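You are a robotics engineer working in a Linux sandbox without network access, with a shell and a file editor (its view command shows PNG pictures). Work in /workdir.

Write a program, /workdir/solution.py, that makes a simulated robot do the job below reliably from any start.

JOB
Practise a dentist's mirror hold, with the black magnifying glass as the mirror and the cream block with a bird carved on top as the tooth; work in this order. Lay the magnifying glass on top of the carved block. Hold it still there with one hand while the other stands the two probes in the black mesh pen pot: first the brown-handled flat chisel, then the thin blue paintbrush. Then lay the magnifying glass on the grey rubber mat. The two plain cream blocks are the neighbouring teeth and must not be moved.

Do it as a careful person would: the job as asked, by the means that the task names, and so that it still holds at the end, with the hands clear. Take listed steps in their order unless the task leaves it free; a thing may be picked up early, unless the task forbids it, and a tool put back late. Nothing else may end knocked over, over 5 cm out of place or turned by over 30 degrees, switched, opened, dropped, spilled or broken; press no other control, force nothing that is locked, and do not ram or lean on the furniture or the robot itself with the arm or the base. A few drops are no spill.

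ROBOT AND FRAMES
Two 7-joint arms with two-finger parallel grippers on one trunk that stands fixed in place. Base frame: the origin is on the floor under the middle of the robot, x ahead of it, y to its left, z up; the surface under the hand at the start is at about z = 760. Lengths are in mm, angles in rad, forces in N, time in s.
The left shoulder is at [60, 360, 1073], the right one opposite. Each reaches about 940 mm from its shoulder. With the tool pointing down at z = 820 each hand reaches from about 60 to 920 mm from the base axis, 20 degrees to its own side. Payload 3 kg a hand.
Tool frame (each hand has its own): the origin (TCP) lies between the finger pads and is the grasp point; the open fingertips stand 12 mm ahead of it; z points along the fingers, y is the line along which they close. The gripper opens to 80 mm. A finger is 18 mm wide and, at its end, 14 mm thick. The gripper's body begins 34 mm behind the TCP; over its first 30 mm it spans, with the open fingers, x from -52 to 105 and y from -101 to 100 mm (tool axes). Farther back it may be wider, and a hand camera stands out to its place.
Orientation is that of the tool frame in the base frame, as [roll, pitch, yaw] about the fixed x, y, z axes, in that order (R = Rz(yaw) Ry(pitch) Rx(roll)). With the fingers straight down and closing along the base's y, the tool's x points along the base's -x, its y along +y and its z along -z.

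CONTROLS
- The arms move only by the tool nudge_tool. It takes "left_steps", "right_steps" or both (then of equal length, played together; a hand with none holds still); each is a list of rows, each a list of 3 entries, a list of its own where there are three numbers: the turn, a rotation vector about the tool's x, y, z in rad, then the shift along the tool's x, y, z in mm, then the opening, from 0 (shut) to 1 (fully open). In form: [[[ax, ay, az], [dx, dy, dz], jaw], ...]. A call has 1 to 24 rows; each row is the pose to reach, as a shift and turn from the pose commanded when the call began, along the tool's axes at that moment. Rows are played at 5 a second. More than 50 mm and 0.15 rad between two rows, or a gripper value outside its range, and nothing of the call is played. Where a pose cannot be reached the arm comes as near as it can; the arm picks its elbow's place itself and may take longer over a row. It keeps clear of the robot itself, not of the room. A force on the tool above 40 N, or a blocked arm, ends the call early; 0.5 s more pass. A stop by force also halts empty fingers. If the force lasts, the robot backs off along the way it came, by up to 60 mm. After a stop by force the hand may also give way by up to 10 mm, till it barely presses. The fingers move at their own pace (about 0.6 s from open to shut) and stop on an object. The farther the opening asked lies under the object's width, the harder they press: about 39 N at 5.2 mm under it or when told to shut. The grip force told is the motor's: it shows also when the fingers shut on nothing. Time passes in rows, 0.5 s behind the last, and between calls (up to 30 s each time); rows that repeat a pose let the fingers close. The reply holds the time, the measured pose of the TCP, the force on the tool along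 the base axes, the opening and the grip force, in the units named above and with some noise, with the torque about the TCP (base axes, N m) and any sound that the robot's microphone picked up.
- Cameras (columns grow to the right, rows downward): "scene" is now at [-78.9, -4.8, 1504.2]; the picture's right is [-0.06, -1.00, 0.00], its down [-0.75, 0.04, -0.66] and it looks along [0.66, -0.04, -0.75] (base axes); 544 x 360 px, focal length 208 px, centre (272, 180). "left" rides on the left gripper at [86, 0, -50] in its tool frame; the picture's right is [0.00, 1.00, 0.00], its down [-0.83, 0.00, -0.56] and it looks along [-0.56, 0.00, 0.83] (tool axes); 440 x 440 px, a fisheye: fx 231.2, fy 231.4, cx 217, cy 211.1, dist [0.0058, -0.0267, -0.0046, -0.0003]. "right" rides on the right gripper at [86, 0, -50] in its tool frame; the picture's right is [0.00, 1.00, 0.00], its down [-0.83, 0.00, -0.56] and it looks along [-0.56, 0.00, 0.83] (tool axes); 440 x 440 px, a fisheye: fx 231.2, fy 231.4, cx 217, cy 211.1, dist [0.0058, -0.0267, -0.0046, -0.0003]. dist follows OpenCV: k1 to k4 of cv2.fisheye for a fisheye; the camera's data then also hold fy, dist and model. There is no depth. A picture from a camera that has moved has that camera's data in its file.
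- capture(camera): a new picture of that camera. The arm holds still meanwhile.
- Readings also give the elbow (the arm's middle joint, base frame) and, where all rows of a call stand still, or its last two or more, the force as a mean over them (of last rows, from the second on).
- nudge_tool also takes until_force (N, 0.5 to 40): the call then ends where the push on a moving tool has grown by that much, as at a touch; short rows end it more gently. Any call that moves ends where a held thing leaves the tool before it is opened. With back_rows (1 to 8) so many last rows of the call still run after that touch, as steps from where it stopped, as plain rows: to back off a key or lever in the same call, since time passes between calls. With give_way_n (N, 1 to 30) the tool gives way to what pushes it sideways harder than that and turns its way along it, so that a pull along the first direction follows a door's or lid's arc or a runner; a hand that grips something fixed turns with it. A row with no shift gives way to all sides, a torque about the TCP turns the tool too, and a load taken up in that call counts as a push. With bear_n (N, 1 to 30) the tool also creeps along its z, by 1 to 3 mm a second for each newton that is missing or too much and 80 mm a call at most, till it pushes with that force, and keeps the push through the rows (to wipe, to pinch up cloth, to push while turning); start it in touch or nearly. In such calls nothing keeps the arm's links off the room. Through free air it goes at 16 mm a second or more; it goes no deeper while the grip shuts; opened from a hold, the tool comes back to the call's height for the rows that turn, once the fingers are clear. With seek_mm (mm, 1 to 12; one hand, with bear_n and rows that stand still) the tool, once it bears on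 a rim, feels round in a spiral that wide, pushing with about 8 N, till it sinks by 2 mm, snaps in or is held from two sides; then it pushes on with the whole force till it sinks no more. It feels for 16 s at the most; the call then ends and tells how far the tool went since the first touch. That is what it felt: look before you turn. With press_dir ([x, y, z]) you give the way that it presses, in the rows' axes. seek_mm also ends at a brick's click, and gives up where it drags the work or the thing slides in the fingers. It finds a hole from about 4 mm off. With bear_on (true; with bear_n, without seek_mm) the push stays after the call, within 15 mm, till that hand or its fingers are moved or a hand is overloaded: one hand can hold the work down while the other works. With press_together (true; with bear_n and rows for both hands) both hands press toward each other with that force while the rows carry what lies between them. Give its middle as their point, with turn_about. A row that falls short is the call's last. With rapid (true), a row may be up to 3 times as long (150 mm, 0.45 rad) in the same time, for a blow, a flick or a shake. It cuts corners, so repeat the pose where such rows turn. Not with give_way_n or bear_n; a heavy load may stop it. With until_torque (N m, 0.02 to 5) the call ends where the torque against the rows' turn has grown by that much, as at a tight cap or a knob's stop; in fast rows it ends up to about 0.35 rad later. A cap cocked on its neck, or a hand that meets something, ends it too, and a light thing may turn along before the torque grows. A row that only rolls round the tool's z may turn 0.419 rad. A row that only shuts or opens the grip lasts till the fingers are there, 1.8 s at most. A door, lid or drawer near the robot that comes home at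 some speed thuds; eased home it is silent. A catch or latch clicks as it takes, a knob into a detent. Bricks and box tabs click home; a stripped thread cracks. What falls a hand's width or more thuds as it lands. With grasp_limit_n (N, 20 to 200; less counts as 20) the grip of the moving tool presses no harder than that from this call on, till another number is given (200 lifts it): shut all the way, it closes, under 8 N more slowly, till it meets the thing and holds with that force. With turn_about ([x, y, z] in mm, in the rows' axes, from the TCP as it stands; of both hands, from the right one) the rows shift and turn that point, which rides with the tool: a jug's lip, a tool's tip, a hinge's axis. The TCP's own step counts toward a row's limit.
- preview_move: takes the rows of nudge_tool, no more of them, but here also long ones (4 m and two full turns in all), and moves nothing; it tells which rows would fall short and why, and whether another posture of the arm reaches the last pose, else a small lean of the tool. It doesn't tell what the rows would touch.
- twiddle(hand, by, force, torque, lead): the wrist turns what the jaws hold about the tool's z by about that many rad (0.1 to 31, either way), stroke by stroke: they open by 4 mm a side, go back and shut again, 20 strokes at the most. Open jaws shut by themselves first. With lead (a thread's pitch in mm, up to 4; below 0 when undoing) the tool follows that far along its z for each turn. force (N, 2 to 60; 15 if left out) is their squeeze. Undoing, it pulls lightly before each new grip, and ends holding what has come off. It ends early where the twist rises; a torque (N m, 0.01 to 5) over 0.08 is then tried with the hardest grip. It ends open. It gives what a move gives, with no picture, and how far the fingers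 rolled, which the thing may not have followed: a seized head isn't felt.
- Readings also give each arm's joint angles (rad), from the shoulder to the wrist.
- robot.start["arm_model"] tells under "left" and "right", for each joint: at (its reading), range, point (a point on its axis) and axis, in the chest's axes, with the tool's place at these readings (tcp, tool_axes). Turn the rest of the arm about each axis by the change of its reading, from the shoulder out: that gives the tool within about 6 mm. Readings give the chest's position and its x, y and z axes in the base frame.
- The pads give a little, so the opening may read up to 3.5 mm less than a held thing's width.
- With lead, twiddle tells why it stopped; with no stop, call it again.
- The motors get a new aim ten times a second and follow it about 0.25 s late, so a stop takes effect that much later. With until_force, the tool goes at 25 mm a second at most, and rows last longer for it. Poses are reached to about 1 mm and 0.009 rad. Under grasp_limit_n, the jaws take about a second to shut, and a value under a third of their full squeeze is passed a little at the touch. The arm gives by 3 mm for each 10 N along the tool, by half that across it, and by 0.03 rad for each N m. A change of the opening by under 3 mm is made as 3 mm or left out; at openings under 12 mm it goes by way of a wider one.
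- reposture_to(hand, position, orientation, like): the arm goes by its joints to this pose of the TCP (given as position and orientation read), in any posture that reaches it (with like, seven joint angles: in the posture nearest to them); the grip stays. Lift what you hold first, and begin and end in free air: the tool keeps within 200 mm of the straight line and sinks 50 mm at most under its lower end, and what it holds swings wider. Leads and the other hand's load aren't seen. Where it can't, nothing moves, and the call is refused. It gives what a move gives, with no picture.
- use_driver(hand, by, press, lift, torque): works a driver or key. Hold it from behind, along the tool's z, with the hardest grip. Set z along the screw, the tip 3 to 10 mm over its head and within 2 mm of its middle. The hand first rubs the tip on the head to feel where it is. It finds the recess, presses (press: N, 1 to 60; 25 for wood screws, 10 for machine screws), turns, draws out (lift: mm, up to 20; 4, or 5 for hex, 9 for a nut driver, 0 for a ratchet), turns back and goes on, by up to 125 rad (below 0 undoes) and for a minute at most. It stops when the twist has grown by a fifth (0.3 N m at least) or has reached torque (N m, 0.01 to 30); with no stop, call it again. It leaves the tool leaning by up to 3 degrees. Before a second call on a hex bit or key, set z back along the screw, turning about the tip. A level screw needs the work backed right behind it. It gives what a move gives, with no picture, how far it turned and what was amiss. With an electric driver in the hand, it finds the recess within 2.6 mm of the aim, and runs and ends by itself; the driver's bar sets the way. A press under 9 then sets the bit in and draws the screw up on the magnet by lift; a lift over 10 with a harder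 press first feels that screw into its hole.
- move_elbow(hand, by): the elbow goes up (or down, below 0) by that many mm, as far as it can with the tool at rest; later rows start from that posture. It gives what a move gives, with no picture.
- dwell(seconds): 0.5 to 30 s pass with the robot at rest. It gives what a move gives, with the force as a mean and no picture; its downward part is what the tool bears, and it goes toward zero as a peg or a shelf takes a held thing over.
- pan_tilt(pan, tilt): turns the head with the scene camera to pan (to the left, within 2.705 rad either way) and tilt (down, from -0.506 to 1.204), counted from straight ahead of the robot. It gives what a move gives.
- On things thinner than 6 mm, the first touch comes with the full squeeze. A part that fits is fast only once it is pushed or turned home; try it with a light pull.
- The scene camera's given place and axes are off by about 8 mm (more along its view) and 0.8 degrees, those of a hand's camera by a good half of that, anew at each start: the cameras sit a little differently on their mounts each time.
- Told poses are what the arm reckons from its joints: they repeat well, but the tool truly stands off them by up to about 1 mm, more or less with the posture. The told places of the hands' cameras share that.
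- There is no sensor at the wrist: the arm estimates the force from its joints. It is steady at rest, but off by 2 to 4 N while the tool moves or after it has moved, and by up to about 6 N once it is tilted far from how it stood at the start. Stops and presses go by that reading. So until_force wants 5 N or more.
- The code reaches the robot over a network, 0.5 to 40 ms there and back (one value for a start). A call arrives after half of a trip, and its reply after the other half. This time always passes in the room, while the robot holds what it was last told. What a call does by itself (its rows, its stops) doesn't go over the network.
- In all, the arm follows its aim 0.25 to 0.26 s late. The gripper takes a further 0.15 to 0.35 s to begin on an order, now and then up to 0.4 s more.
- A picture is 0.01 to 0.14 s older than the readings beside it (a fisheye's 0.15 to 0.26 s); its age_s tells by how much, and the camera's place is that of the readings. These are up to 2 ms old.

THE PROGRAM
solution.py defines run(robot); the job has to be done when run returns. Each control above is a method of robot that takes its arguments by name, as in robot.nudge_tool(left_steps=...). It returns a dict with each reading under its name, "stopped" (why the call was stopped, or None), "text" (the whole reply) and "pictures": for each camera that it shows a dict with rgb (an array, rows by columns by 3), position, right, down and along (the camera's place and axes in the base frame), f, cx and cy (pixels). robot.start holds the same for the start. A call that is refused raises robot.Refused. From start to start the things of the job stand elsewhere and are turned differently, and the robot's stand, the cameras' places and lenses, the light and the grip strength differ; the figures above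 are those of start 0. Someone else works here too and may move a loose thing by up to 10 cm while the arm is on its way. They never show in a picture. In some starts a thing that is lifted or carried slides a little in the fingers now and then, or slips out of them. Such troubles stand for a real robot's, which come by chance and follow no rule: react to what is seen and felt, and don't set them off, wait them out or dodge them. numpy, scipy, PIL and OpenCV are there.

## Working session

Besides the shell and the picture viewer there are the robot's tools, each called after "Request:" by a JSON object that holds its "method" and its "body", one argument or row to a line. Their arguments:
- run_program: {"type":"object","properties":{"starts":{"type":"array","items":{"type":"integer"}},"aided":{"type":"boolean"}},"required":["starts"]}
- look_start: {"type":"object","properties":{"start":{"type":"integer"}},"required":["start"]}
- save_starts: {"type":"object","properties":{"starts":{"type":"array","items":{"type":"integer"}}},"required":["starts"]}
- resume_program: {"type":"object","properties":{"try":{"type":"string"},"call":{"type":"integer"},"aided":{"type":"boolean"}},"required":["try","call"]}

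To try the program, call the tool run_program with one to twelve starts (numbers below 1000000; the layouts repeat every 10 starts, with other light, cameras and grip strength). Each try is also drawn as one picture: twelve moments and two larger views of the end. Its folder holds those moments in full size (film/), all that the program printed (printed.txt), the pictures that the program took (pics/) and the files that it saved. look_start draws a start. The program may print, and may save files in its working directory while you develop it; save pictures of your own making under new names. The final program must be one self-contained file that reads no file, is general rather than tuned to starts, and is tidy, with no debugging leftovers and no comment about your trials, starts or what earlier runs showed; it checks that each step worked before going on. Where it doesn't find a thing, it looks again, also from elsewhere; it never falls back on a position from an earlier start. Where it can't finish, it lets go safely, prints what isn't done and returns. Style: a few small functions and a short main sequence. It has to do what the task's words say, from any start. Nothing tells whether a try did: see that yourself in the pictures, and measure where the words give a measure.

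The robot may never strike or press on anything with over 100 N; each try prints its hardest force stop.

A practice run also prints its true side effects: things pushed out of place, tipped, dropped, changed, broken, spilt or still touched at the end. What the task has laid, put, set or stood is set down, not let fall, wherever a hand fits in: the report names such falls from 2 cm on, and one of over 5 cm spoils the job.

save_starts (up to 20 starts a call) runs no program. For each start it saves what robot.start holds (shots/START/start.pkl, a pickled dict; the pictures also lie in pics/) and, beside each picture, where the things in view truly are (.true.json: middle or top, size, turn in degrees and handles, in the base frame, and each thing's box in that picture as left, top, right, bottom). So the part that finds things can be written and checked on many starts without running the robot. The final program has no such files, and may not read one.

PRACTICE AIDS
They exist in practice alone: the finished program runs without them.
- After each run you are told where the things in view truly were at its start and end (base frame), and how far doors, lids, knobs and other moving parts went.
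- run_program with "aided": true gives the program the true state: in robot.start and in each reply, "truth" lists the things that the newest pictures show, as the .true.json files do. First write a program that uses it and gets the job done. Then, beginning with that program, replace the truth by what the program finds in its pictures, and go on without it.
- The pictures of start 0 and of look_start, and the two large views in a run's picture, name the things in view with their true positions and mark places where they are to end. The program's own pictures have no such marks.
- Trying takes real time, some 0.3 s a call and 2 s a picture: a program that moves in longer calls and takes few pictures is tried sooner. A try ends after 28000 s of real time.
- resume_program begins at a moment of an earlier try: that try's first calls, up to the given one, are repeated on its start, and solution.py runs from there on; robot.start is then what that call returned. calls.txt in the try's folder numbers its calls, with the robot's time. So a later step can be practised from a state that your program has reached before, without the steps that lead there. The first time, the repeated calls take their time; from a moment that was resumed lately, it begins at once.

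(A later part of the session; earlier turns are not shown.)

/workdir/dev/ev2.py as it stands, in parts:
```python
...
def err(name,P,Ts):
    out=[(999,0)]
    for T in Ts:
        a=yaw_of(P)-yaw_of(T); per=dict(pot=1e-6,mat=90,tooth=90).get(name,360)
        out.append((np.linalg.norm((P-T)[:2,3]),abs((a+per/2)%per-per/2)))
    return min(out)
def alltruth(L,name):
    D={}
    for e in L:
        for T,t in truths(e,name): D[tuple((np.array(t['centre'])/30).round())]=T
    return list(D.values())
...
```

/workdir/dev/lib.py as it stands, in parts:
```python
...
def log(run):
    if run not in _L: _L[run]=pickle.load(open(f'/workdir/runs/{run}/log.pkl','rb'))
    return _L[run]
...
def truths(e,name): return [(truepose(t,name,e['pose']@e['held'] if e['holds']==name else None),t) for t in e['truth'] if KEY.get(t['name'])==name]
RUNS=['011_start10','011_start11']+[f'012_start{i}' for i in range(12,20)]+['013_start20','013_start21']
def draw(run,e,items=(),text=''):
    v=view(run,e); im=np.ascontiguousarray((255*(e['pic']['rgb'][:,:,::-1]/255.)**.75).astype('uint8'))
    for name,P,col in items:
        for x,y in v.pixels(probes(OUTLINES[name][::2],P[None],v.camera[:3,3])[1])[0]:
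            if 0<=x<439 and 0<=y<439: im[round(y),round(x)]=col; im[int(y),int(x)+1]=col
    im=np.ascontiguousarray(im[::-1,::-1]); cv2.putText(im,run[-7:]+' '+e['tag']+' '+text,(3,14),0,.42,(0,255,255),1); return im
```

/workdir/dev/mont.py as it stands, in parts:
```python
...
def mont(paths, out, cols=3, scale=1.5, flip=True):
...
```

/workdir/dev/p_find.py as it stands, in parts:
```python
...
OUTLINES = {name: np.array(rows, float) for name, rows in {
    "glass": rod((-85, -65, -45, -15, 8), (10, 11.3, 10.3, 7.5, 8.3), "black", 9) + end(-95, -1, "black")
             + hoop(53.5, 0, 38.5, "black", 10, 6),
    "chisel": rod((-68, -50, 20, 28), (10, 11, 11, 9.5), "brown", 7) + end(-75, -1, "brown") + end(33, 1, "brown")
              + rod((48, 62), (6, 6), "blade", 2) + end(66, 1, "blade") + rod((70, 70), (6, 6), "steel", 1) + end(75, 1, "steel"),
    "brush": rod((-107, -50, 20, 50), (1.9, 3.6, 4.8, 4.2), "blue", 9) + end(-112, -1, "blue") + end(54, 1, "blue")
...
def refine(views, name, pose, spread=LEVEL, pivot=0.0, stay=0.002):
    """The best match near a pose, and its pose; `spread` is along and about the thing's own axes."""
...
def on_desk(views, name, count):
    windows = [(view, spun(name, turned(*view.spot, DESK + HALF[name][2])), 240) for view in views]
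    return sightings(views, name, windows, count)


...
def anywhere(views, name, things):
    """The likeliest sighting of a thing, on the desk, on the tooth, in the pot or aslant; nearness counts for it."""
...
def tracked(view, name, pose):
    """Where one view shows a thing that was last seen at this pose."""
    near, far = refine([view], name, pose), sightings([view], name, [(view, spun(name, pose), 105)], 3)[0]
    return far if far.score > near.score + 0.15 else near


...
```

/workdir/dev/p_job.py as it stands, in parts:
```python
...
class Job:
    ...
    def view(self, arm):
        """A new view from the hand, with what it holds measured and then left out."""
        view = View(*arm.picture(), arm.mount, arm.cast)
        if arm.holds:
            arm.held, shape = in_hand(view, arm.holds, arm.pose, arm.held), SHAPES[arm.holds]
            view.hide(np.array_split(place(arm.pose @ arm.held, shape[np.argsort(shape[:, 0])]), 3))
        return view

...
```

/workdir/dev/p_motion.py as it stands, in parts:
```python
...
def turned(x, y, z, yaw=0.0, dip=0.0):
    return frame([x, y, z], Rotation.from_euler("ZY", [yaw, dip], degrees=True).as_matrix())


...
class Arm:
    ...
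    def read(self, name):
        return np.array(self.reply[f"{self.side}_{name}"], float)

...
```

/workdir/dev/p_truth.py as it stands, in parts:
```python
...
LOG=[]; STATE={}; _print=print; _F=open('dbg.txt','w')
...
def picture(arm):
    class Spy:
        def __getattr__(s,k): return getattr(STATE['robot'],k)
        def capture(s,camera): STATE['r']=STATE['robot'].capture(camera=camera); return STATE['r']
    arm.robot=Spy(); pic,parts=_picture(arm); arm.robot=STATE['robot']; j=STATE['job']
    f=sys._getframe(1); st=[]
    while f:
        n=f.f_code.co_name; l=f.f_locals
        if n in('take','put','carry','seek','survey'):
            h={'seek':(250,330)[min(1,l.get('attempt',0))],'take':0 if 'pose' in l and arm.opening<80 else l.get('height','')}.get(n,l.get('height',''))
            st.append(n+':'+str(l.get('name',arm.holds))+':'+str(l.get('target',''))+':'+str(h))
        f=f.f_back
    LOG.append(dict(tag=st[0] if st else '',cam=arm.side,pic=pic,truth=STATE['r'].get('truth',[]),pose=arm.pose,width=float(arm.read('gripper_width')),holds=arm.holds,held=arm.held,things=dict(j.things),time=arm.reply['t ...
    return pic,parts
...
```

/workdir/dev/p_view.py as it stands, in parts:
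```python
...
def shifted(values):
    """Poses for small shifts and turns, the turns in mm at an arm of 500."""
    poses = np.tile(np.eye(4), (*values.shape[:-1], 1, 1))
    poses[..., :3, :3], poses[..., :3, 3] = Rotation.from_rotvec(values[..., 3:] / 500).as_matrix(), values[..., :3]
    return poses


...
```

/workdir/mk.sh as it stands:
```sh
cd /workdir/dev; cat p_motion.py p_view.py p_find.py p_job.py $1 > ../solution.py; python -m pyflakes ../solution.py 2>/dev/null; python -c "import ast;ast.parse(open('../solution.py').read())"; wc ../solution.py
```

```bash
cd /workdir; cat > /tmp/a.py <<'E'
exec(open('/workdir/dev/ev2.py').read().split("if __name__")[0])
import warnings; warnings.simplefilter('ignore')
pc=lambda a:np.percentile(a,[0,10,50,90,100]).round(2).tolist()
for paint in eval(sys.argv[1]):
    OUTLINES['glass'][:,9:]=paint; R={}; rng=np.random.default_rng(1)
    for r in RUNS:
        L=log(r); E=[e for e in L if e['tag'].startswith('survey')]; V=[view(r,e) for e in E]; Ts=alltruth(E,'glass')
        S=on_desk(V,'glass',20); R.setdefault('survey',[]).append((S[0].score,*err('glass',S[0].pose,Ts),max([s.score for s in S if err('glass',s.pose,Ts)[0]>25]+[-1])))
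        for i,e in enumerate(L):
            tr=truths(e,'glass')
            if not tr: continue
            T=tr[0][0]
            if e['tag'].startswith('take:glass'):
                v=view(r,e); s,P=tracked(v,'glass',T@shifted(rng.normal(size=6)*[2,2,0,0,0,10])) if not e['tag'].endswith(':0') else refine([v],'glass',T)
                a=rng.uniform(0,6.28); R.setdefault('take'+str(int(T[2,3]>800))+e['tag'][-2:],[]).append((s,*err('glass',P,[T]),refine([v],'glass',turned(60*np.cos(a),60*np.sin(a),0)@T).score))
            if e['tag'].startswith('seek:glass') and L[i-1]['tag'].startswith('seek:glass'):
                V=[view(r,x) for x in L[i-1:i+1]]; s,P=anywhere(V,'glass',e['things']); R.setdefault('seek%.0f'%(T[2,3]//3*3),[]).append((s,*err('glass',P,[T]),0))
    print(paint)
    for k,a in sorted(R.items()):
        a=np.array(a); print('  ',k,len(a),'score',pc(a[:,0])[:3],'err',pc(a[:,1])[2:],'yaw',pc(a[:,2])[2:],'false',pc(a[:,3])[2:])
E
python /tmp/a.py "[PAINTS['black']]" > /tmp/o1 & python /tmp/a.py "[(-0.22,0.44,0,5.5,7.5,40)]" >/tmp/o2; wait;  python /tmp/a.py "[(-0.25,0.4,0,5.5,7.5,40)]" > /tmp/o3 & python /tmp/a.py "[(-0.2,0.4,0,5.5,9,40)]" >/tmp/o4; wait; cat /tmp/o[1-4]
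```

```text
(-0.17, 0.5, -0.01, 5.5, 7.5, 40)
   seek768 3 score [0.84, 0.85, 0.9] err [1.91, 3.17, 3.48] yaw [0.4, 0.65, 0.71] false [0.0, 0.0, 0.0]
   seek771 11 score [0.54, 0.54, 0.67] err [3.87, 8.07, 16.16] yaw [1.01, 9.03, 18.99] false [0.0, 0.0, 0.0]
   seek828 12 score [0.82, 0.84, 0.87] err [1.9, 3.16, 3.56] yaw [0.27, 0.89, 1.57] false [0.0, 0.0, 0.0]
   survey 12 score [0.61, 0.7, 0.78] err [1.87, 3.28, 3.59] yaw [0.55, 1.23, 1.54] false [0.38, 0.43, 0.45]
   take040 15 score [0.5, 0.56, 0.61] err [1.03, 1.92, 3.59] yaw [0.39, 1.18, 2.3] false [-0.38, -0.26, -0.22]
   take0:0 14 score [0.34, 0.39, 0.49] err [3.39, 10.58, 14.72] yaw [1.26, 2.32, 2.96] false [-0.21, 0.14, 0.17]
   take0:6 15 score [0.45, 0.47, 0.57] err [1.27, 2.11, 4.41] yaw [0.99, 1.98, 2.23] false [-0.28, -0.07, -0.03]
   take140 23 score [0.3, 0.38, 0.49] err [1.71, 5.31, 8.47] yaw [0.45, 0.82, 1.35] false [-0.33, -0.02, 0.03]
   take1:0 23 score [0.21, 0.23, 0.34] err [8.19, 12.27, 18.26] yaw [0.45, 2.63, 4.23] false [-0.0, 0.24, 0.31]
   take1:6 23 score [0.31, 0.35, 0.48] err [2.39, 5.24, 7.16] yaw [0.34, 0.74, 1.46] false [-0.2, 0.01, 0.21]
(-0.22, 0.44, 0, 5.5, 7.5, 40)
   seek768 3 score [0.89, 0.9, 0.94] err [1.8, 3.21, 3.56] yaw [0.73, 0.85, 0.88] false [0.0, 0.0, 0.0]
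   seek771 11 score [0.7, 0.73, 0.77] err [2.73, 4.63, 4.95] yaw [0.93, 2.95, 3.42] false [0.0, 0.0, 0.0]
   seek828 12 score [0.88, 0.9, 0.92] err [2.13, 3.16, 3.58] yaw [0.24, 1.16, 1.53] false [0.0, 0.0, 0.0]
   survey 12 score [0.67, 0.76, 0.81] err [2.07, 3.53, 3.63] yaw [0.83, 1.69, 2.08] false [0.47, 0.55, 0.55]
   take040 15 score [0.59, 0.61, 0.65] err [1.62, 3.91, 4.33] yaw [0.82, 2.09, 2.42] false [-0.32, -0.22, -0.11]
   take0:0 14 score [0.35, 0.46, 0.55] err [3.43, 13.28, 16.3] yaw [1.14, 2.64, 2.89] false [-0.16, 0.16, 0.19]
   take0:6 15 score [0.49, 0.51, 0.61] err [1.96, 4.06, 4.95] yaw [0.76, 2.16, 2.48] false [-0.19, 0.01, 0.05]
   take140 23 score [0.35, 0.44, 0.53] err [2.69, 7.81, 10.99] yaw [0.56, 1.3, 2.37] false [-0.26, 0.03, 0.07]
   take1:0 23 score [0.22, 0.26, 0.4] err [10.33, 14.17, 19.65] yaw [0.61, 1.55, 3.12] false [-0.02, 0.26, 0.32]
   take1:6 23 score [0.36, 0.44, 0.51] err [3.33, 7.14, 8.86] yaw [0.68, 1.1, 1.48] false [-0.22, 0.09, 0.25]
(-0.25, 0.4, 0, 5.5, 7.5, 40)
   seek768 3 score [0.91, 0.92, 0.96] err [1.79, 3.24, 3.6] yaw [0.73, 1.03, 1.1] false [0.0, 0.0, 0.0]
   seek771 11 score [0.75, 0.75, 0.82] err [2.8, 4.89, 5.11] yaw [0.96, 2.98, 3.36] false [0.0, 0.0, 0.0]
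   seek828 12 score [0.89, 0.91, 0.94] err [1.65, 2.82, 3.27] yaw [0.3, 1.56, 1.82] false [0.0, 0.0, 0.0]
   survey 12 score [0.69, 0.77, 0.83] err [1.92, 3.63, 3.73] yaw [1.08, 2.29, 2.34] false [0.49, 0.56, 0.58]
   take040 15 score [0.6, 0.62, 0.66] err [2.76, 4.18, 4.26] yaw [0.57, 2.2, 2.25] false [-0.25, -0.17, -0.06]
   take0:0 14 score [0.38, 0.49, 0.56] err [2.89, 13.73, 15.22] yaw [1.14, 2.69, 3.08] false [-0.09, 0.18, 0.26]
   take0:6 15 score [0.51, 0.53, 0.62] err [2.01, 4.8, 10.46] yaw [0.85, 2.19, 3.61] false [-0.17, 0.02, 0.07]
   take140 23 score [0.44, 0.47, 0.54] err [2.72, 7.85, 110.88] yaw [0.53, 1.21, 167.47] false [-0.24, 0.04, 0.09]
   take1:0 23 score [0.18, 0.27, 0.41] err [10.61, 16.46, 26.96] yaw [1.05, 1.68, 2.83] false [0.02, 0.28, 0.31]
   take1:6 23 score [0.39, 0.47, 0.55] err [3.97, 7.88, 10.11] yaw [0.54, 1.05, 1.18] false [-0.15, 0.07, 0.14]
(-0.2, 0.4, 0, 5.5, 9, 40)
   seek768 3 score [0.91, 0.92, 0.96] err [1.78, 3.31, 3.69] yaw [0.69, 0.83, 0.87] false [0.0, 0.0, 0.0]
   seek771 11 score [0.74, 0.75, 0.81] err [2.84, 4.79, 4.93] yaw [1.1, 3.04, 3.43] false [0.0, 0.0, 0.0]
   seek828 12 score [0.89, 0.92, 0.94] err [1.63, 3.0, 3.29] yaw [0.33, 1.31, 1.64] false [0.0, 0.0, 0.0]
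   survey 12 score [0.7, 0.79, 0.84] err [1.94, 3.63, 3.81] yaw [0.94, 2.07, 2.28] false [0.49, 0.55, 0.58]
   take040 15 score [0.59, 0.61, 0.66] err [1.48, 3.75, 3.8] yaw [0.66, 2.12, 2.32] false [-0.33, -0.13, -0.11]
   take0:0 14 score [0.35, 0.44, 0.56] err [2.93, 11.11, 15.48] yaw [1.0, 2.48, 2.79] false [-0.13, 0.19, 0.22]
   take0:6 15 score [0.5, 0.52, 0.61] err [2.07, 4.61, 6.78] yaw [0.91, 2.05, 3.5] false [-0.18, -0.03, 0.11]
   take140 23 score [0.37, 0.45, 0.54] err [2.53, 7.2, 9.59] yaw [0.54, 1.1, 1.26] false [-0.26, 0.06, 0.1]
   take1:0 23 score [0.24, 0.28, 0.41] err [8.2, 13.96, 15.42] yaw [0.57, 1.95, 2.8] false [-0.02, 0.27, 0.3]
   take1:6 23 score [0.37, 0.45, 0.53] err [3.02, 5.96, 8.04] yaw [0.55, 1.1, 1.33] false [-0.17, 0.07, 0.23]
```

```bash
cd /workdir; python /tmp/a.py "[(-0.19,0.47,0,5.5,7.5,40)]" > /tmp/o1 & python /tmp/a.py "[(-0.17,0.46,0,5.5,9,40)]" >/tmp/o2; wait; cat /tmp/o[12]; grep -n '"black": ' dev/p_find.py; grep -n "def look_down\|def filled" dev/*.py
```

```text
(-0.19, 0.47, 0, 5.5, 7.5, 40)
   seek768 3 score [0.88, 0.89, 0.93] err [1.92, 3.02, 3.29] yaw [0.54, 0.79, 0.85] false [0.0, 0.0, 0.0]
   seek771 11 score [0.67, 0.68, 0.76] err [1.97, 3.55, 4.65] yaw [0.82, 2.84, 3.5] false [0.0, 0.0, 0.0]
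   seek828 12 score [0.87, 0.89, 0.9] err [2.22, 3.27, 3.59] yaw [0.22, 1.21, 1.57] false [0.0, 0.0, 0.0]
   survey 12 score [0.65, 0.74, 0.8] err [2.04, 3.51, 3.71] yaw [0.77, 1.57, 1.72] false [0.42, 0.48, 0.48]
   take040 15 score [0.57, 0.58, 0.64] err [1.33, 3.01, 4.01] yaw [0.39, 1.85, 2.4] false [-0.36, -0.24, -0.15]
   take0:0 14 score [0.32, 0.42, 0.53] err [3.36, 10.95, 12.27] yaw [1.3, 2.35, 2.86] false [-0.19, 0.15, 0.19]
   take0:6 15 score [0.47, 0.48, 0.6] err [1.66, 3.89, 4.11] yaw [1.09, 2.09, 2.23] false [-0.24, -0.03, 0.01]
   take140 23 score [0.33, 0.43, 0.51] err [2.83, 6.97, 9.74] yaw [0.54, 1.1, 1.62] false [-0.3, 0.01, 0.06]
   take1:0 23 score [0.22, 0.25, 0.35] err [8.5, 14.56, 24.89] yaw [0.39, 1.76, 1.86] false [-0.03, 0.26, 0.32]
   take1:6 23 score [0.34, 0.4, 0.49] err [2.85, 7.71, 12.62] yaw [0.43, 1.11, 1.41] false [-0.2, 0.07, 0.24]
(-0.17, 0.46, 0, 5.5, 9, 40)
   seek768 3 score [0.86, 0.87, 0.93] err [1.88, 3.05, 3.34] yaw [0.51, 0.77, 0.83] false [0.0, 0.0, 0.0]
   seek771 11 score [0.56, 0.65, 0.76] err [1.35, 2.74, 3.95] yaw [1.28, 2.72, 4.71] false [0.0, 0.0, 0.0]
   seek828 12 score [0.83, 0.84, 0.88] err [2.54, 3.41, 3.58] yaw [0.17, 1.23, 1.61] false [0.0, 0.0, 0.0]
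   survey 12 score [0.65, 0.74, 0.8] err [2.09, 3.38, 3.69] yaw [0.6, 1.4, 1.58] false [0.39, 0.44, 0.46]
   take040 15 score [0.54, 0.55, 0.61] err [1.27, 2.29, 2.88] yaw [0.52, 1.77, 2.3] false [-0.4, -0.25, -0.2]
   take0:0 14 score [0.31, 0.38, 0.5] err [3.39, 10.69, 16.36] yaw [1.23, 2.2, 3.12] false [-0.2, 0.08, 0.2]
   take0:6 15 score [0.45, 0.46, 0.57] err [1.57, 3.5, 6.86] yaw [0.92, 1.94, 2.27] false [-0.27, -0.11, -0.07]
   take140 23 score [0.29, 0.37, 0.49] err [2.4, 7.45, 105.65] yaw [0.43, 0.83, 167.37] false [-0.36, 0.0, 0.02]
   take1:0 23 score [0.22, 0.24, 0.34] err [7.99, 14.54, 22.61] yaw [0.6, 1.91, 3.49] false [-0.01, 0.24, 0.31]
   take1:6 23 score [0.3, 0.35, 0.47] err [3.26, 6.08, 106.4] yaw [0.29, 1.18, 166.61] false [-0.2, -0.03, 0.26]
6:PAINTS = {"black": (-0.17, 0.5, -0.01, 5.5, 7.5, 40), "mesh": (-0.23, 0.56, 0.01, 4.5, 5, 13),
dev/p_find.py:150:def filled(views, pot):
dev/p_job.py:139:    def look_down(self, arm, spot, offset, vary):
```

```bash
cd /workdir; sed -i 's/"black": (-0.17, 0.5, -0.01, 5.5, 7.5, 40)/"black": (-0.19, 0.47, 0, 5.5, 7.5, 40)/' dev/p_find.py; python - <<'E'
p='/workdir/dev/p_truth.py'; s=open(p).read()
s=s.replace("h={'seek':(250,330)[min(1,l.get('attempt',0))],","h={'seek':(250,330)[len(LOG)>0 and LOG[-1]['tag'].endswith(':250')],")
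open(p,'w').write(s)
E
sh mk.sh p_truth.py
```

```text
  897  5557 46083 ../solution.py
```

Request:
{"method": "run_program", "body": {
  "starts": [22,23,24,25],
  "aided": true
}}

```text
start 22: the program ran to its end; ended at 298 s after 229 calls; force stops 1, the hardest at 40 N; side effects: none; picture: runs/014_start22/film.png
truly, at the start (base frame, mm): magnifying glass middle [324.0, -206.0, 769.0], turned 103.0 degrees; carved bird block middle [568.0, -98.0, 791.0], turned 87.0 degrees; flat chisel middle [609.0, 121.0, 771.0], turned -25.0 degrees; pen pot middle [321.0, 378.0, 809.0], turned -92.0 degrees; art brush middle [449.0, 8.0, 765.0], turned 108.0 degrees; rubber carving mat middle [538.0, -284.0, 761.0], turned -82.0 degrees; plain basswood block middle [780.0, 100.0, 791.0], turned -90.0 degrees; plain basswood block middle [696.0, -92.0, 791.0], turned 23.0 degrees; amplifier power switch middle [729.0, -389.0, 823.0], turned to -22.0 degrees (shut -22.0, open 22.0); source knob middle [732.0, -439.0, 822.0], turned to 0.0 degrees (shut 0.0, open 70.0); volume knob middle [735.0, -495.0, 822.0], turned to 0.0 degrees (shut 0.0, open 270.0); sanding block middle [615.0, 435.0, 775.0], turned -10.0 degrees; amplifier middle [750.0, -450.0, 787.0], turned -90.0 degrees; speaker plug middle [777.0, -503.0, 826.0], turned -90.0 degrees; eraser middle [780.0, -280.0, 766.0], turned -70.0 degrees
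truly, at the end (base frame, mm): magnifying glass middle [358.0, -118.0, 769.0], turned 132.0 degrees; carved bird block middle [568.0, -98.0, 791.0], turned 87.0 degrees; flat chisel middle [609.0, 121.0, 771.0], turned -25.0 degrees; pen pot middle [321.0, 378.0, 809.0], turned -92.0 degrees; art brush middle [449.0, 8.0, 765.0], turned 108.0 degrees; rubber carving mat middle [538.0, -284.0, 761.0], turned -82.0 degrees; plain basswood block middle [780.0, 100.0, 791.0], turned -90.0 degrees; plain basswood block middle [696.0, -92.0, 791.0], turned 23.0 degrees; sanding block middle [615.0, 435.0, 775.0], turned -10.0 degrees; amplifier power switch middle [729.0, -389.0, 823.0], turned to -22.0 degrees (shut -22.0, open 22.0); source knob middle [732.0, -439.0, 822.0], turned to 0.0 degrees (shut 0.0, open 70.0); volume knob middle [735.0, -495.0, 822.0], turned to 0.0 degrees (shut 0.0, open 270.0); wide gouge middle [590.0, 605.0, 776.0], turned -88.0 degrees; amplifier middle [750.0, -450.0, 787.0], turned -90.0 degrees; narrow gouge middle [632.0, 605.0, 776.0], turned -92.0 degrees; speaker plug middle [777.0, -503.0, 826.0], turned -90.0 degrees
truly, parts that move: amplifier power switch turns from -22 (shut) to 22 (open) degrees: -22 at the start, -22 to -22 on the way, -22 at the end; source knob turns from 0 (shut) to 70 (open) degrees: 0 at the start, 0 to 0 on the way, 0 at the end; volume knob turns from 0 (shut) to 270 (open) degrees: 0 at the start, 0 to 0 on the way, 0 at the end; space bar slides from 0 (shut) to 3 (open) mm: -0 at the start, -0 to -0 on the way, -0 at the end; alt key slides from 0 (shut) to 3 (open) mm: -0 at the start, -0 to -0 on the way, -0 at the end; function key slides from 0 (shut) to 3 (open) mm: -0 at the start, -0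 to -0 on the way, -0 at the end; control key slides from 0 (shut) to 3 (open) mm: -0 at the start, -0 to -0 on the way, -0 at the end; top desk drawer unit drawer slides from 0 (shut) to 455 (open) mm: 0 at the start, 0 to 0 on the way, 0 at the end
Stopped, as the tooth is not to be found. Not done: lay the magnifying glass on the carved block and hold it; stand the chisel in the pot; stand the paintbrush in the pot; lay the magnifying glass on the mat

start 23: the program ran to its end; ended at 270 s after 220 calls; force stops 0; side effects: none; picture: runs/014_start23/film.png
truly, at the start (base frame, mm): magnifying glass middle [364.0, -72.0, 769.0], turned -22.0 degrees; carved bird block middle [570.0, -87.0, 791.0], turned -180.0 degrees; flat chisel middle [609.0, 21.0, 771.0], turned -25.0 degrees; pen pot middle [441.0, 298.0, 809.0], turned 25.0 degrees; art brush middle [391.0, 100.0, 765.0], turned -31.0 degrees; rubber carving mat middle [630.0, -335.0, 761.0], turned -87.0 degrees; plain basswood block middle [694.0, 155.0, 791.0], turned 1.0 degrees; plain basswood block middle [740.0, -202.0, 791.0], turned 175.0 degrees; sanding block middle [615.0, 335.0, 775.0], turned -10.0 degrees; amplifier power switch middle [729.0, -489.0, 823.0], turned to -22.0 degrees (shut -22.0, open 22.0); eraser middle [780.0, -380.0, 766.0], turned -70.0 degrees; pencil middle [836.0, -271.0, 764.0], turned -87.0 degrees
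truly, at the end (base frame, mm): magnifying glass middle [625.0, -340.0, 772.0], turned 49.0 degrees; carved bird block middle [570.0, -87.0, 791.0], turned -179.0 degrees; flat chisel middle [424.0, 310.0, 838.0], turned -36.0 degrees; pen pot middle [441.0, 298.0, 809.0], turned 25.0 degrees; art brush middle [416.0, 282.0, 857.0], turned -144.0 degrees; rubber carving mat middle [630.0, -335.0, 761.0], turned -87.0 degrees; plain basswood block middle [694.0, 155.0, 791.0], turned 1.0 degrees; plain basswood block middle [740.0, -202.0, 791.0], turned 175.0 degrees; sanding block middle [615.0, 335.0, 775.0], turned -10.0 degrees; wide gouge middle [590.0, 505.0, 776.0], turned -88.0 degrees; narrow gouge middle [632.0, 505.0, 776.0], turned -92.0 degrees; tool tray middle [635.0, 505.0, 771.0], turned -90.0 degrees; source knob middle [732.0, -539.0, 822.0], turned to 0.0 degrees (shut 0.0, open 70.0); volume knob middle [735.0, -595.0, 822.0], turned to 0.0 degrees (shut 0.0, open 270.0)
truly, parts that move: amplifier power switch turns from -22 (shut) to 22 (open) degrees: -22 at the start, -22 to -22 on the way, -22 at the end; function key slides from 0 (shut) to 3 (open) mm: -0 at the start, -0 to -0 on the way, -0 at the end; control key slides from 0 (shut) to 3 (open) mm: -0 at the start, -0 to -0 on the way, -0 at the end; alt key slides from 0 (shut) to 3 (open) mm: -0 at the start, -0 to -0 on the way, -0 at the end; shift key slides from 0 (shut) to 3 (open) mm: -0 at the start, -0 to -0 on the way, -0 at the end; letter z key slides from 0 (shut) to 3 (open) mm: -0 at the start, -0 to -0 on the way, -0 at the end; letter x key slides from 0 (shut) to 3 (open) mm: -0 at the start, -0 to -0 on the way, -0 at the end; space bar slides from 0 (shut) to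 3 (open) mm: -0 at the start, -0 to -0 on the way, -0 at the end
The job is done.

start 24: the program ran to its end; ended at 261 s after 203 calls; force stops 0; side effects: none; picture: runs/014_start24/film.png
truly, at the start (base frame, mm): magnifying glass middle [420.0, -435.0, 769.0], turned 112.0 degrees; carved bird block middle [570.0, -79.0, 791.0], turned -112.0 degrees; flat chisel middle [609.0, 71.0, 771.0], turned -25.0 degrees; pen pot middle [333.0, 322.0, 809.0], turned 128.0 degrees; art brush middle [465.0, 34.0, 765.0], turned -79.0 degrees; rubber carving mat middle [617.0, -302.0, 761.0], turned 103.0 degrees; plain basswood block middle [644.0, 204.0, 791.0], turned 135.0 degrees; plain basswood block middle [745.0, -141.0, 791.0], turned -102.0 degrees; amplifier power switch middle [729.0, -439.0, 823.0], turned to -22.0 degrees (shut -22.0, open 22.0); source knob middle [732.0, -489.0, 822.0], turned to 0.0 degrees (shut 0.0, open 70.0); eraser middle [780.0, -330.0, 766.0], turned -70.0 degrees; volume knob middle [735.0, -545.0, 822.0], turned to 0.0 degrees (shut 0.0, open 270.0); amplifier middle [750.0, -500.0, 787.0], turned -90.0 degrees; speaker plug middle [777.0, -553.0, 826.0], turned -90.0 degrees; pencil middle [836.0, -221.0, 764.0], turned -87.0 degrees; pencil middle [865.0, -220.0, 764.0], turned -92.0 degrees
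truly, at the end (base frame, mm): magnifying glass middle [610.0, -298.0, 772.0], turned -34.0 degrees; carved bird block middle [570.0, -79.0, 791.0], turned -112.0 degrees; flat chisel middle [314.0, 326.0, 837.0], turned -10.0 degrees; pen pot middle [332.0, 322.0, 809.0], turned 128.0 degrees; art brush middle [306.0, 308.0, 857.0], turned -161.0 degrees; rubber carving mat middle [617.0, -302.0, 761.0], turned 103.0 degrees; plain basswood block middle [644.0, 204.0, 791.0], turned 135.0 degrees; plain basswood block middle [745.0, -141.0, 791.0], turned -102.0 degrees; sanding block middle [615.0, 385.0, 775.0], turned -10.0 degrees; wide gouge middle [590.0, 555.0, 776.0], turned -88.0 degrees; source knob middle [732.0, -489.0, 822.0], turned to 0.0 degrees (shut 0.0, open 70.0); narrow gouge middle [632.0, 555.0, 776.0], turned -92.0 degrees; tool tray middle [635.0, 555.0, 771.0], turned -90.0 degrees; amplifier middle [750.0, -500.0, 787.0], turned -90.0 degrees
truly, parts that move: amplifier power switch turns from -22 (shut) to 22 (open) degrees: -22 at the start, -22 to -22 on the way, -22 at the end; source knob turns from 0 (shut) to 70 (open) degrees: 0 at the start, 0 to 0 on the way, 0 at the end; volume knob turns from 0 (shut) to 270 (open) degrees: 0 at the start, 0 to 0 on the way, 0 at the end; alt key slides from 0 (shut) to 3 (open) mm: -0 at the start, -0 to -0 on the way, -0 at the end; function key slides from 0 (shut) to 3 (open) mm: -0 at the start, -0 to -0 on the way, -0 at the end; control key slides from 0 (shut) to 3 (open) mm: -0 at the start, -0 to -0 on the way, -0 at the end; space bar slides from 0 (shut) to 3 (open) mm: -0 at the start, -0 to -0 on the way, -0 at the end; shift key slides from 0 (shut) to 3 (open) mm: -0 at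 the start, -0 to -0 on the way, -0 at the end
The job is done.

start 25: the program ran to its end; ended at 280 s after 220 calls; force stops 0; side effects: none; picture: runs/014_start25/film.png
truly, at the start (base frame, mm): magnifying glass middle [427.0, -354.0, 769.0], turned -117.0 degrees; carved bird block middle [531.0, -91.0, 791.0], turned -103.0 degrees; flat chisel middle [609.0, 71.0, 771.0], turned -25.0 degrees; pen pot middle [428.0, 444.0, 809.0], turned -79.0 degrees; art brush middle [374.0, 70.0, 765.0], turned 79.0 degrees; rubber carving mat middle [630.0, -285.0, 761.0], turned -87.0 degrees; plain basswood block middle [683.0, 190.0, 791.0], turned -47.0 degrees; plain basswood block middle [730.0, -125.0, 791.0], turned -172.0 degrees; sanding block middle [615.0, 385.0, 775.0], turned -10.0 degrees; control key middle [815.0, 362.0, 776.0], slid to -0.0 (shut 0.0, open 3.0); function key middle [827.0, 342.0, 776.0], slid to -0.0 (shut 0.0, open 3.0); alt key middle [840.0, 322.0, 776.0], slid to -0.0 (shut 0.0, open 3.0); shift key middle [836.0, 364.0, 778.0], slid to -0.0 (shut 0.0, open 3.0); letter z key middle [852.0, 338.0, 778.0], slid to -0.0 (shut 0.0, open 3.0); caps lock key middle [849.0, 378.0, 779.0], slid to -0.0 (shut 0.0, open 3.0); letter x key middle [863.0, 322.0, 778.0], slid to -0.0 (shut 0.0, open 3.0)
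truly, at the end (base frame, mm): magnifying glass middle [624.0, -279.0, 772.0], turned -41.0 degrees; carved bird block middle [531.0, -91.0, 791.0], turned -103.0 degrees; flat chisel middle [445.0, 445.0, 834.0], turned -179.0 degrees; pen pot middle [428.0, 444.0, 809.0], turned -79.0 degrees; art brush middle [441.0, 417.0, 857.0], turned -56.0 degrees; rubber carving mat middle [630.0, -285.0, 761.0], turned -87.0 degrees; plain basswood block middle [683.0, 190.0, 791.0], turned -47.0 degrees; plain basswood block middle [730.0, -125.0, 791.0], turned -172.0 degrees; sanding block middle [615.0, 385.0, 775.0], turned -10.0 degrees; wide gouge middle [590.0, 555.0, 776.0], turned -88.0 degrees; source knob middle [732.0, -489.0, 822.0], turned to 0.0 degrees (shut 0.0, open 70.0); narrow gouge middle [632.0, 555.0, 776.0], turned -92.0 degrees; tool tray middle [635.0, 555.0, 771.0], turned -90.0 degrees; volume knob middle [735.0, -545.0, 822.0], turned to 0.0 degrees (shut 0.0, open 270.0); amplifier middle [750.0, -500.0, 787.0], turned -90.0 degrees
truly, parts that move: control key slides from 0 (shut) to 3 (open) mm: -0 at the start, -0 to -0 on the way, -0 at the end; function key slides from 0 (shut) to 3 (open) mm: -0 at the start, -0 to -0 on the way, -0 at the end; alt key slides from 0 (shut) to 3 (open) mm: -0 at the start, -0 to -0 on the way, -0 at the end; shift key slides from 0 (shut) to 3 (open) mm: -0 at the start, -0 to -0 on the way, -0 at the end; letter z key slides from 0 (shut) to 3 (open) mm: -0 at the start, -0 to -0 on the way, -0 at the end; caps lock key slides from 0 (shut) to 3 (open) mm: -0 at the start, -0 to -0 on the way, -0 at the end; letter x key slides from 0 (shut) to 3 (open) mm: -0 at the start, -0 to -0 on the way,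 -0 at the end; space bar slides from 0 (shut) to 3 (open) mm: -0 at the start, -0 to -0 on the way, -0 at the end
The job is done.
```

```bash
cd /workdir; cut -c1-200 runs/014_start22/dbg.txt; for k in 23 24 25; do echo == $k; grep -v "plan cost\|tracked" runs/014_start$k/dbg.txt | cut -c1-150; done
```

```text
   survey tooth 0.77 next 0.75 err [ 1. -0.  0.] yaw 1
   survey pot 0.71 next 0.25 err [ 1. -0.  0.] yaw 91
   survey mat 0.93 next -1.00 err [ 1. -1.  0.] yaw -2
   survey glass 0.77 next 0.39 err [ 2. -3.  0.] yaw -2
   survey chisel 0.64 next 0.26 err [ 0.  1. -0.] yaw 0
   survey brush 0.79 next 0.35 err [ 2. -1. -0.] yaw 0
   plan cost 0.6 gap 48.8 by 90 heading 96
   plan cost 0.0 gap 58.2 by 96 heading 155
   plan cost 1.0 gap 46.3 by 111 heading 113
   plan cost 1.0 gap 102.7 by 111 heading 113
   tracked glass 0.63 [ 324. -208.  769.] err [ 0. -2.  0.] yaw -0
   tracked glass 0.63 [ 323. -203.  769.] err [-1.  3.  0.] yaw 2
   touch 2.2 above
   touch 8.1 above
take right glass [] False t 71.4 w 46.0 #12 [ 323. -203.  769.] err [-1.  2.  0.] yaw 1
   anywhere glass 0.97 [ 324. -206.  769.] err [ 0. -1.  0.] yaw 0
seek right glass [] None t 81.2 w 80.0 #14 [ 324. -206.  769.] err [ 0. -1.  0.] yaw 0
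   plan cost 1.0 gap 101.4 by 110 heading 116
   tracked glass 0.65 [ 323. -205.  769.] err [-1. -0.  0.] yaw -0
   tracked glass 0.62 [ 323. -202.  769.] err [-1.  3.  0.] yaw 1
   !! stop right 91.8 stopped in row 7 (right hand): the force on the tool passed its limit at 40 N (the readings are from after the  [ 323. -205.  784.]
   touch 8.0 above
take right glass [] False t 94.0 w 46.0 #17 [ 323. -202.  769.] err [0. 3. 0.] yaw 2
   anywhere glass 0.99 [ 324. -206.  769.] err [ 1. -1.  0.] yaw -0
seek right glass [] None t 103.7 w 80.0 #19 [ 324. -206.  769.] err [ 1. -1.  0.] yaw -0
   plan cost 1.0 gap 101.2 by 110 heading 116
   tracked glass 0.63 [ 324. -207.  769.] err [ 1. -2.  0.] yaw -1
   tracked glass 0.58 [ 322. -200.  769.] err [-1.  5.  0.] yaw 1
   touch 2.9 above
   touch 8.8 above
take right glass [] False t 116.7 w 46.0 #22 [ 322. -200.  769.] err [-1.  5.  0.] yaw 1
   anywhere glass 0.97 [ 324. -206.  769.] err [ 1. -1.  0.] yaw 0
seek right glass [] None t 126.8 w 80.0 #24 [ 324. -206.  769.] err [ 1. -1.  0.] yaw 0
   plan cost 0.4 gap 107.4 by 111 heading 104
   tracked glass 0.60 [ 323. -206.  769.] err [ 0. -1.  0.] yaw -1
   tracked glass 0.64 [ 321. -205.  769.] err [-2.  0.  0.] yaw -2
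take right glass [] True t 141.2 w 16.8 #27 [ 321. -205.  769.] err [-2.  0.  0.] yaw -2
   plan cost 0.6 gap 29.4 by 45 heading 105
put right glass ['tooth'] False t 155.5 w 16.4 #30 [ 321. -205.  769.] 
   anywhere tooth -1.00 [569. -98. 791.] err [ 1. -0.  0.] yaw 1
   anywhere tooth -1.00 [569. -98. 791.] err [ 1. -0.  0.] yaw 1
   anywhere tooth -1.00 [569. -98. 791.] err [ 1. -0.  0.] yaw 1
   anywhere tooth -1.00 [569. -98. 791.] err [ 1. -0.  0.] yaw 1
   anywhere tooth -1.00 [569. -98. 791.] err [ 1. -0.  0.] yaw 1
   anywhere tooth -1.00 [569. -98. 791.] err [ 1. -0.  0.] yaw 1
   anywhere tooth 0.14 [ 794. -417.  791.] err [ 226. -319.    0.] yaw 3
   anywhere tooth 0.47 [ 570. -104.  791.] err [ 2. -6.  0.] yaw 1
   anywhere tooth 0.34 [723. -83. 791.] err [155.  15.   0.] yaw 20
   anywhere tooth 0.19 [747. -70. 791.] err [179.  28.   0.] yaw 27
   plan cost 1.2 gap 29.4 by 65 heading 132
   touch 15.1 above
   touch 14.9 above
put right glass [None] True t 289.9 w 79.6 #52 [ 360. -119.  777.] 
neighbours [[695.0, -91.0], [695.0, -91.0], [780.0, 100.0], [692.0, -86.0], [780.0, 100.0], [779.0, 102.0]] cpu 58
== 23
   survey tooth 0.79 next 0.77 err [-0. -1.  0.] yaw 0
   survey pot 0.67 next 0.31 err [-1. -0.  0.] yaw -27
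   survey mat 0.93 next 0.20 err [0. 1. 0.] yaw 1
   survey glass 0.81 next 0.38 err [-0. -0.  0.] yaw 1
   survey chisel 0.60 next 0.37 err [ 0. -2. -0.] yaw 3
   survey brush 0.84 next 0.41 err [-0.  0. -0.] yaw 0
take right glass [] True t 71.8 w 16.8 #12 [365. -71. 769.] err [1. 1. 0.] yaw -2
   DROPPED the glass slipped from the fingers 75.2 [376. -70. 881.]
   anywhere glass 0.89 [348. -65. 769.] err [-0.  0.  0.] yaw -1
seek right glass [] None t 83.3 w 79.9 #15 [348. -65. 769.] err [-0.  0.  0.] yaw -1
take right glass [] True t 95.9 w 16.8 #18 [347. -62. 769.] err [-1.  3.  0.] yaw -3
   touch 9.2 above
put right glass ['tooth'] True t 113.8 w 79.9 #21 [ 570. -115.  832.] 
   anywhere glass 0.95 [ 570. -115.  830.] err [ 0. -2.  0.] yaw 0
seek right glass [] None t 121.1 w 79.9 #23 [ 570. -115.  830.] err [ 0. -2.  0.] yaw 0
take right glass [] True t 133.6 w 24.4 #26 [ 571. -114.  830.] err [ 1. -1.  0.] yaw 0
take left chisel [] True t 150.2 w 20.5 #29 [609.  20. 770.] err [-0. -1. -0.] yaw 0
   slid chisel #30 [-2.6 -1.6  1.5] 4.0 err [-2.  1.  1.] yaw 0
   slid chisel #31 [ 3.2 -0.4  0.6] 3.3 err [ 2. -2. -1.] yaw 2
   DROPPED the chisel slipped from the fingers 160.8 [436. 301. 992.]
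   anywhere chisel 0.73 [426. 309. 832.] err [ 2. -2. -6.] yaw 5
seek left chisel [] None t 172.6 w 79.5 #34 [426. 309. 832.] err [ 2. -2. -6.] yaw 5
take left brush [] True t 188.3 w 6.9 #37 [392.  99. 764.] err [ 1. -1. -0.] yaw 1
   slid brush #38 [ 2.6 -0.1 -9.4] 16.0 err [ 2. -1. -1.] yaw -0
   touch 11.3 above
put left brush ['pot'] True t 212.6 w 79.9 #41 [439. 272. 877.] 
   anywhere brush 0.86 [417. 282. 860.] err [ 1. -0.  3.] yaw -1
seek left brush [] None t 222.0 w 79.9 #43 [417. 282. 860.] err [ 1. -0.  3.] yaw -1
take right glass [] True t 240.9 w 16.5 #46 [ 570. -115.  830.] err [ 0. -1.  0.] yaw 0
   touch 8.3 above
put right glass ['mat'] True t 258.3 w 79.5 #49 [ 624. -341.  773.] 
   anywhere glass 0.81 [ 625. -338.  773.] err [0. 2. 1.] yaw -0
seek right glass [] None t 265.8 w 79.5 #51 [ 625. -338.  773.] err [0. 2. 1.] yaw -0
neighbours [[694.0, 155.0], [693.0, 155.0], [693.0, 155.0], [740.0, -200.0], [740.0, -200.0], [694.0, 154.0], [692.0, 157.0], [741.0, -203.0], [735.0,
== 24
   survey tooth 0.75 next 0.74 err [ 73. 283.   0.] yaw -23
   survey pot 0.64 next 0.29 err [ 0. -0.  0.] yaw -130
   survey mat 0.93 next 0.22 err [-0. -1.  0.] yaw -2
   survey glass 0.83 next 0.37 err [-0. -2.  0.] yaw -1
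   survey chisel 0.61 next 0.35 err [ 2. -2. -0.] yaw 1
   survey brush 0.85 next 0.44 err [ 1.  1. -0.] yaw 0
take right glass [] True t 74.5 w 16.8 #12 [ 419. -430.  769.] err [-1.  5.  0.] yaw -0
   touch 7.9 above
put right glass ['tooth'] True t 90.7 w 80.0 #15 [ 570. -107.  830.] 
   anywhere glass 0.88 [ 570. -111.  830.] err [ 0. -1.  0.] yaw 0
seek right glass [] None t 98.0 w 80.0 #17 [ 570. -111.  830.] err [ 0. -1.  0.] yaw 0
take right glass [] True t 110.1 w 24.2 #20 [ 571. -109.  830.] err [1. 1. 0.] yaw 1
take left chisel [] True t 125.9 w 20.3 #23 [608.  70. 770.] err [-1. -1. -0.] yaw -0
   slid chisel #24 [8.4 1.1 1.6] 8.6 err [ 4. -1.  1.] yaw -1
   touch 4.9 above
put left chisel ['pot'] True t 150.9 w 80.0 #27 [328. 323. 836.] 
   anywhere chisel 0.83 [317. 325. 841.] err [ 3. -0.  4.] yaw 2
seek left chisel [] None t 161.6 w 80.0 #29 [317. 325. 841.] err [ 3. -0.  4.] yaw 2
take left brush [] True t 176.2 w 7.8 #32 [466.  32. 764.] err [ 1. -2. -0.] yaw 0
   slid brush #36 [ 3.7  1.2 -0.5] 3.9 err [-0. -1.  6.] yaw -3
   touch 14.5 above
   touch 14.8 above
put left brush ['pot'] True t 202.3 w 80.0 #36 [346. 319. 883.] 
   anywhere brush 1.03 [308. 308. 855.] err [ 2. -0. -2.] yaw -1
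seek left brush [] None t 212.7 w 80.0 #38 [308. 308. 855.] err [ 2. -0. -2.] yaw -1
take right glass [] True t 230.9 w 16.4 #41 [ 572. -111.  830.] err [ 1. -1.  0.] yaw 0
   touch 7.3 above
put right glass ['mat'] True t 251.0 w 79.6 #44 [ 609. -298.  772.] 
   anywhere glass 0.74 [ 611. -295.  772.] err [1. 3. 0.] yaw 0
seek right glass [] None t 257.6 w 79.6 #46 [ 611. -295.  772.] err [1. 3. 0.] yaw 0
neighbours [[643.0, 204.0], [643.0, 204.0], [643.0, 204.0], [643.0, 204.0], [643.0, 204.0], [644.0, 205.0], [644.0, 201.0], [647.0, 205.0], [745.0, -1
== 25
   survey tooth 0.78 next 0.77 err [-0. -1.  0.] yaw -0
   survey pot 0.67 next 0.23 err [-1.  0.  0.] yaw 79
   survey mat 0.93 next 0.16 err [ 1. -0.  0.] yaw 1
   survey glass 0.84 next 0.45 err [-0.  0.  0.] yaw 1
   survey chisel 0.61 next 0.38 err [ 2. -0. -0.] yaw 2
   survey brush 0.82 next 0.33 err [ 0. -1. -0.] yaw 1
take right glass [] False t 68.3 w 80.0 #11 [ 435. -285.  769.] err [ 2. -0.  0.] yaw -1
   anywhere glass 0.92 [ 435. -285.  769.] err [ 2. -0.  0.] yaw -2
seek right glass [] None t 78.0 w 80.0 #13 [ 435. -285.  769.] err [ 2. -0.  0.] yaw -2
take right glass [] True t 92.9 w 17.2 #16 [ 434. -286.  769.] err [ 1. -1.  0.] yaw -2
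   touch 6.8 above
put right glass ['tooth'] True t 113.8 w 80.0 #19 [ 531. -118.  829.] 
   anywhere glass 0.96 [ 531. -121.  830.] err [ 0. -3.  0.] yaw 0
seek right glass [] None t 120.8 w 80.0 #21 [ 531. -121.  830.] err [ 0. -3.  0.] yaw 0
take right glass [] True t 132.8 w 24.6 #24 [ 532. -112.  830.] err [1. 6. 0.] yaw -0
take left chisel [] True t 149.6 w 20.5 #27 [607.  71. 770.] err [-2.  0. -0.] yaw 0
   slid chisel #28 [-3.6 -0.3  3.4] 5.6 err [-5.  1.  4.] yaw -1
   touch 13.7 above
   touch 13.5 above
put left chisel ['pot'] True t 174.4 w 79.6 #31 [422. 444. 844.] 
   anywhere chisel 0.75 [456. 447. 834.] err [11.  2. -0.] yaw -6
seek left chisel [] None t 185.0 w 79.6 #33 [456. 447. 834.] err [11.  2. -0.] yaw -6
take left brush [] True t 199.5 w 7.3 #36 [373.  70. 764.] err [-1.  0. -0.] yaw 0
   touch 9.9 above
put left brush ['pot'] True t 224.2 w 80.0 #40 [420. 422. 875.] 
   anywhere brush 1.02 [441. 419. 854.] err [ 0.  2. -3.] yaw 0
seek left brush [] None t 231.9 w 80.0 #42 [441. 419. 854.] err [ 0.  2. -3.] yaw 0
take right glass [] True t 249.3 w 16.9 #45 [ 532. -118.  830.] err [ 1. -0.  0.] yaw 0
   touch 7.3 above
put right glass ['mat'] True t 269.7 w 80.0 #48 [ 624. -279.  772.] 
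   anywhere glass 0.59 [ 625. -279.  772.] err [1. 0. 0.] yaw -3
seek right glass [] None t 276.5 w 80.0 #50 [ 625. -279.  772.] err [1. 0. 0.] yaw -3
neighbours [[682.0, 191.0], [682.0, 192.0], [681.0, 190.0], [730.0, -124.0], [730.0, -124.0], [683.0, 193.0], [682.0, 190.0], [682.0, 190.0], [728.0, 
```

View /workdir/runs/014_start22/film.png

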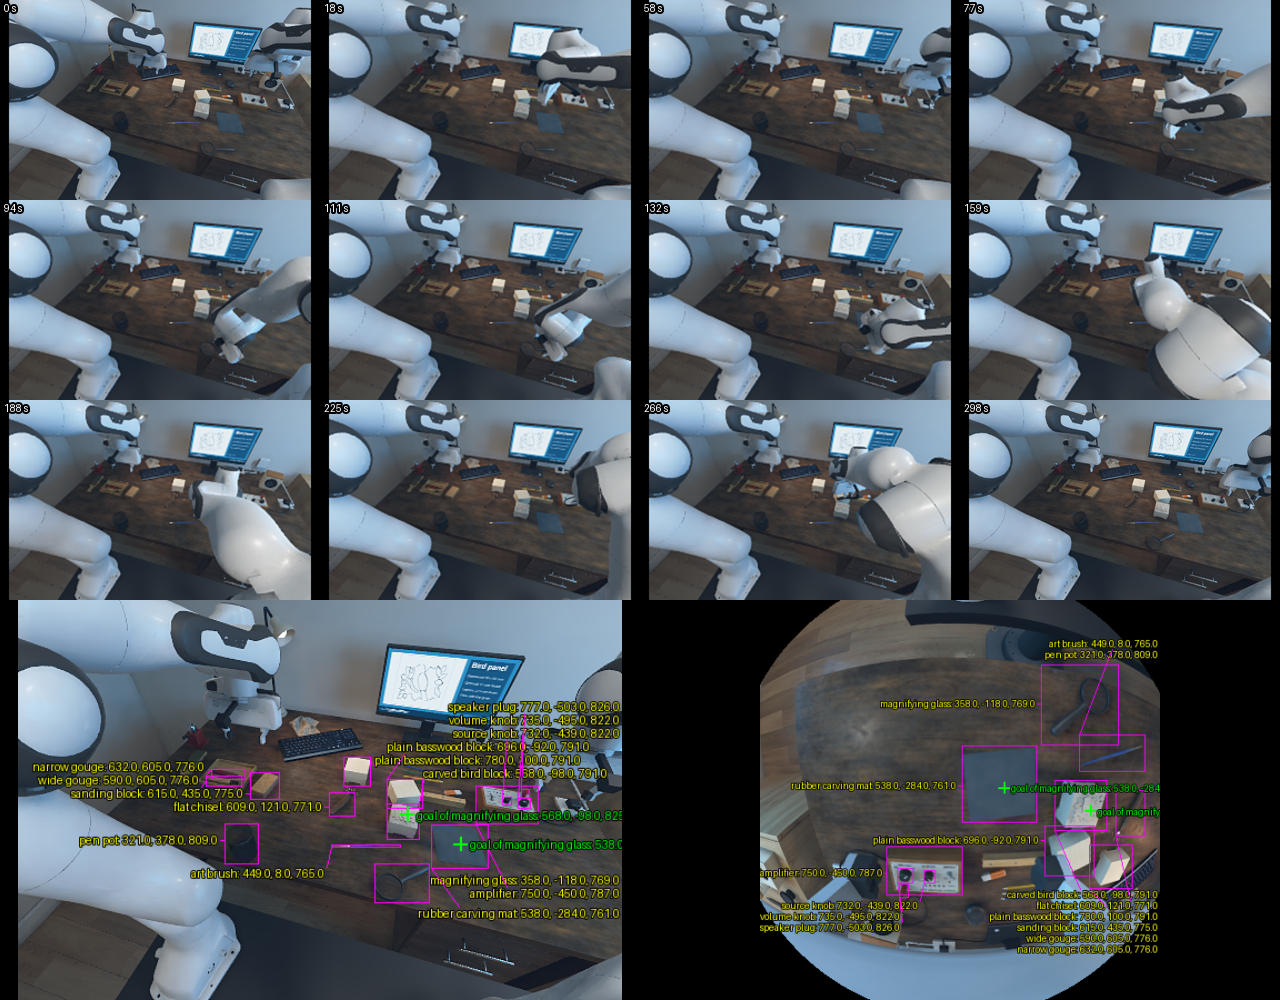

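```bash
cd /workdir; cat > /tmp/a.py <<'E'
exec(open('/workdir/dev/lib.py').read())
r='014_start22'; L=log(r); ims=[]
for i in (12,17,27,29,30,31,32,34):
    e=L[i]; n='glass' if i<28 else 'tooth'; T=truths(e,n); v=view(r,e,True)
    P=e['things'][n]; s=refine([v],n,P).score
    im=draw(r,e,[(n,P,(0,255,0))],'#%d %.2f'%(i,s)); m=np.isnan(v.colour[...,0])[::-1,::-1]; im[m]=im[m]*[.8,.8,1]; ims.append(im)
    print(i,e['pose'][:3,3].round(),e['pose'][:3,2].round(2),e['pose'][:3,0].round(2),e['width'])
mont(ims,'v/a.png',4,1,flip=False)
E
python /tmp/a.py; grep -n -B4 -A3 "91.8" runs/014_start22/calls.txt | cut -c1-400
```

```text
12 [ 324. -206.  783.] [-0.16  0.3  -0.94] [ 0.43 -0.84 -0.34] 46.0
17 [ 323. -205.  784.] [-0.15  0.31 -0.94] [ 0.42 -0.84 -0.35] 46.0
27 [ 322. -208.  781.] [-0.07  0.33 -0.94] [ 0.2  -0.92 -0.34] 46.0
29 [ 576. -128.  880.] [-0.09  0.33 -0.94] [ 0.24 -0.91 -0.34] 16.2
30 [ 577. -127.  866.] [-0.09  0.33 -0.94] [ 0.24 -0.91 -0.34] 16.2
31 [550. -64. 944.] [ 0.2  -0.34 -0.92] [ 0.46 -0.8   0.39] 16.4
32 [ 578. -104.  940.] [ 0.11 -0.07 -0.99] [ 0.86 -0.5   0.13] 16.2
34 [581. -98. 939.] [ 0.13  0.   -0.99] [0.99 0.   0.13] 16.2
58-58 87.4 s capture
59-59 88.5 s nudge_tool
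60-60 89.5 s dwell
61-61 89.5 s capture
62:62 91.8 s nudge_tool
63-63 92.8 s dwell
64-64 92.8 s capture
65-65 94.0 s nudge_tool
```

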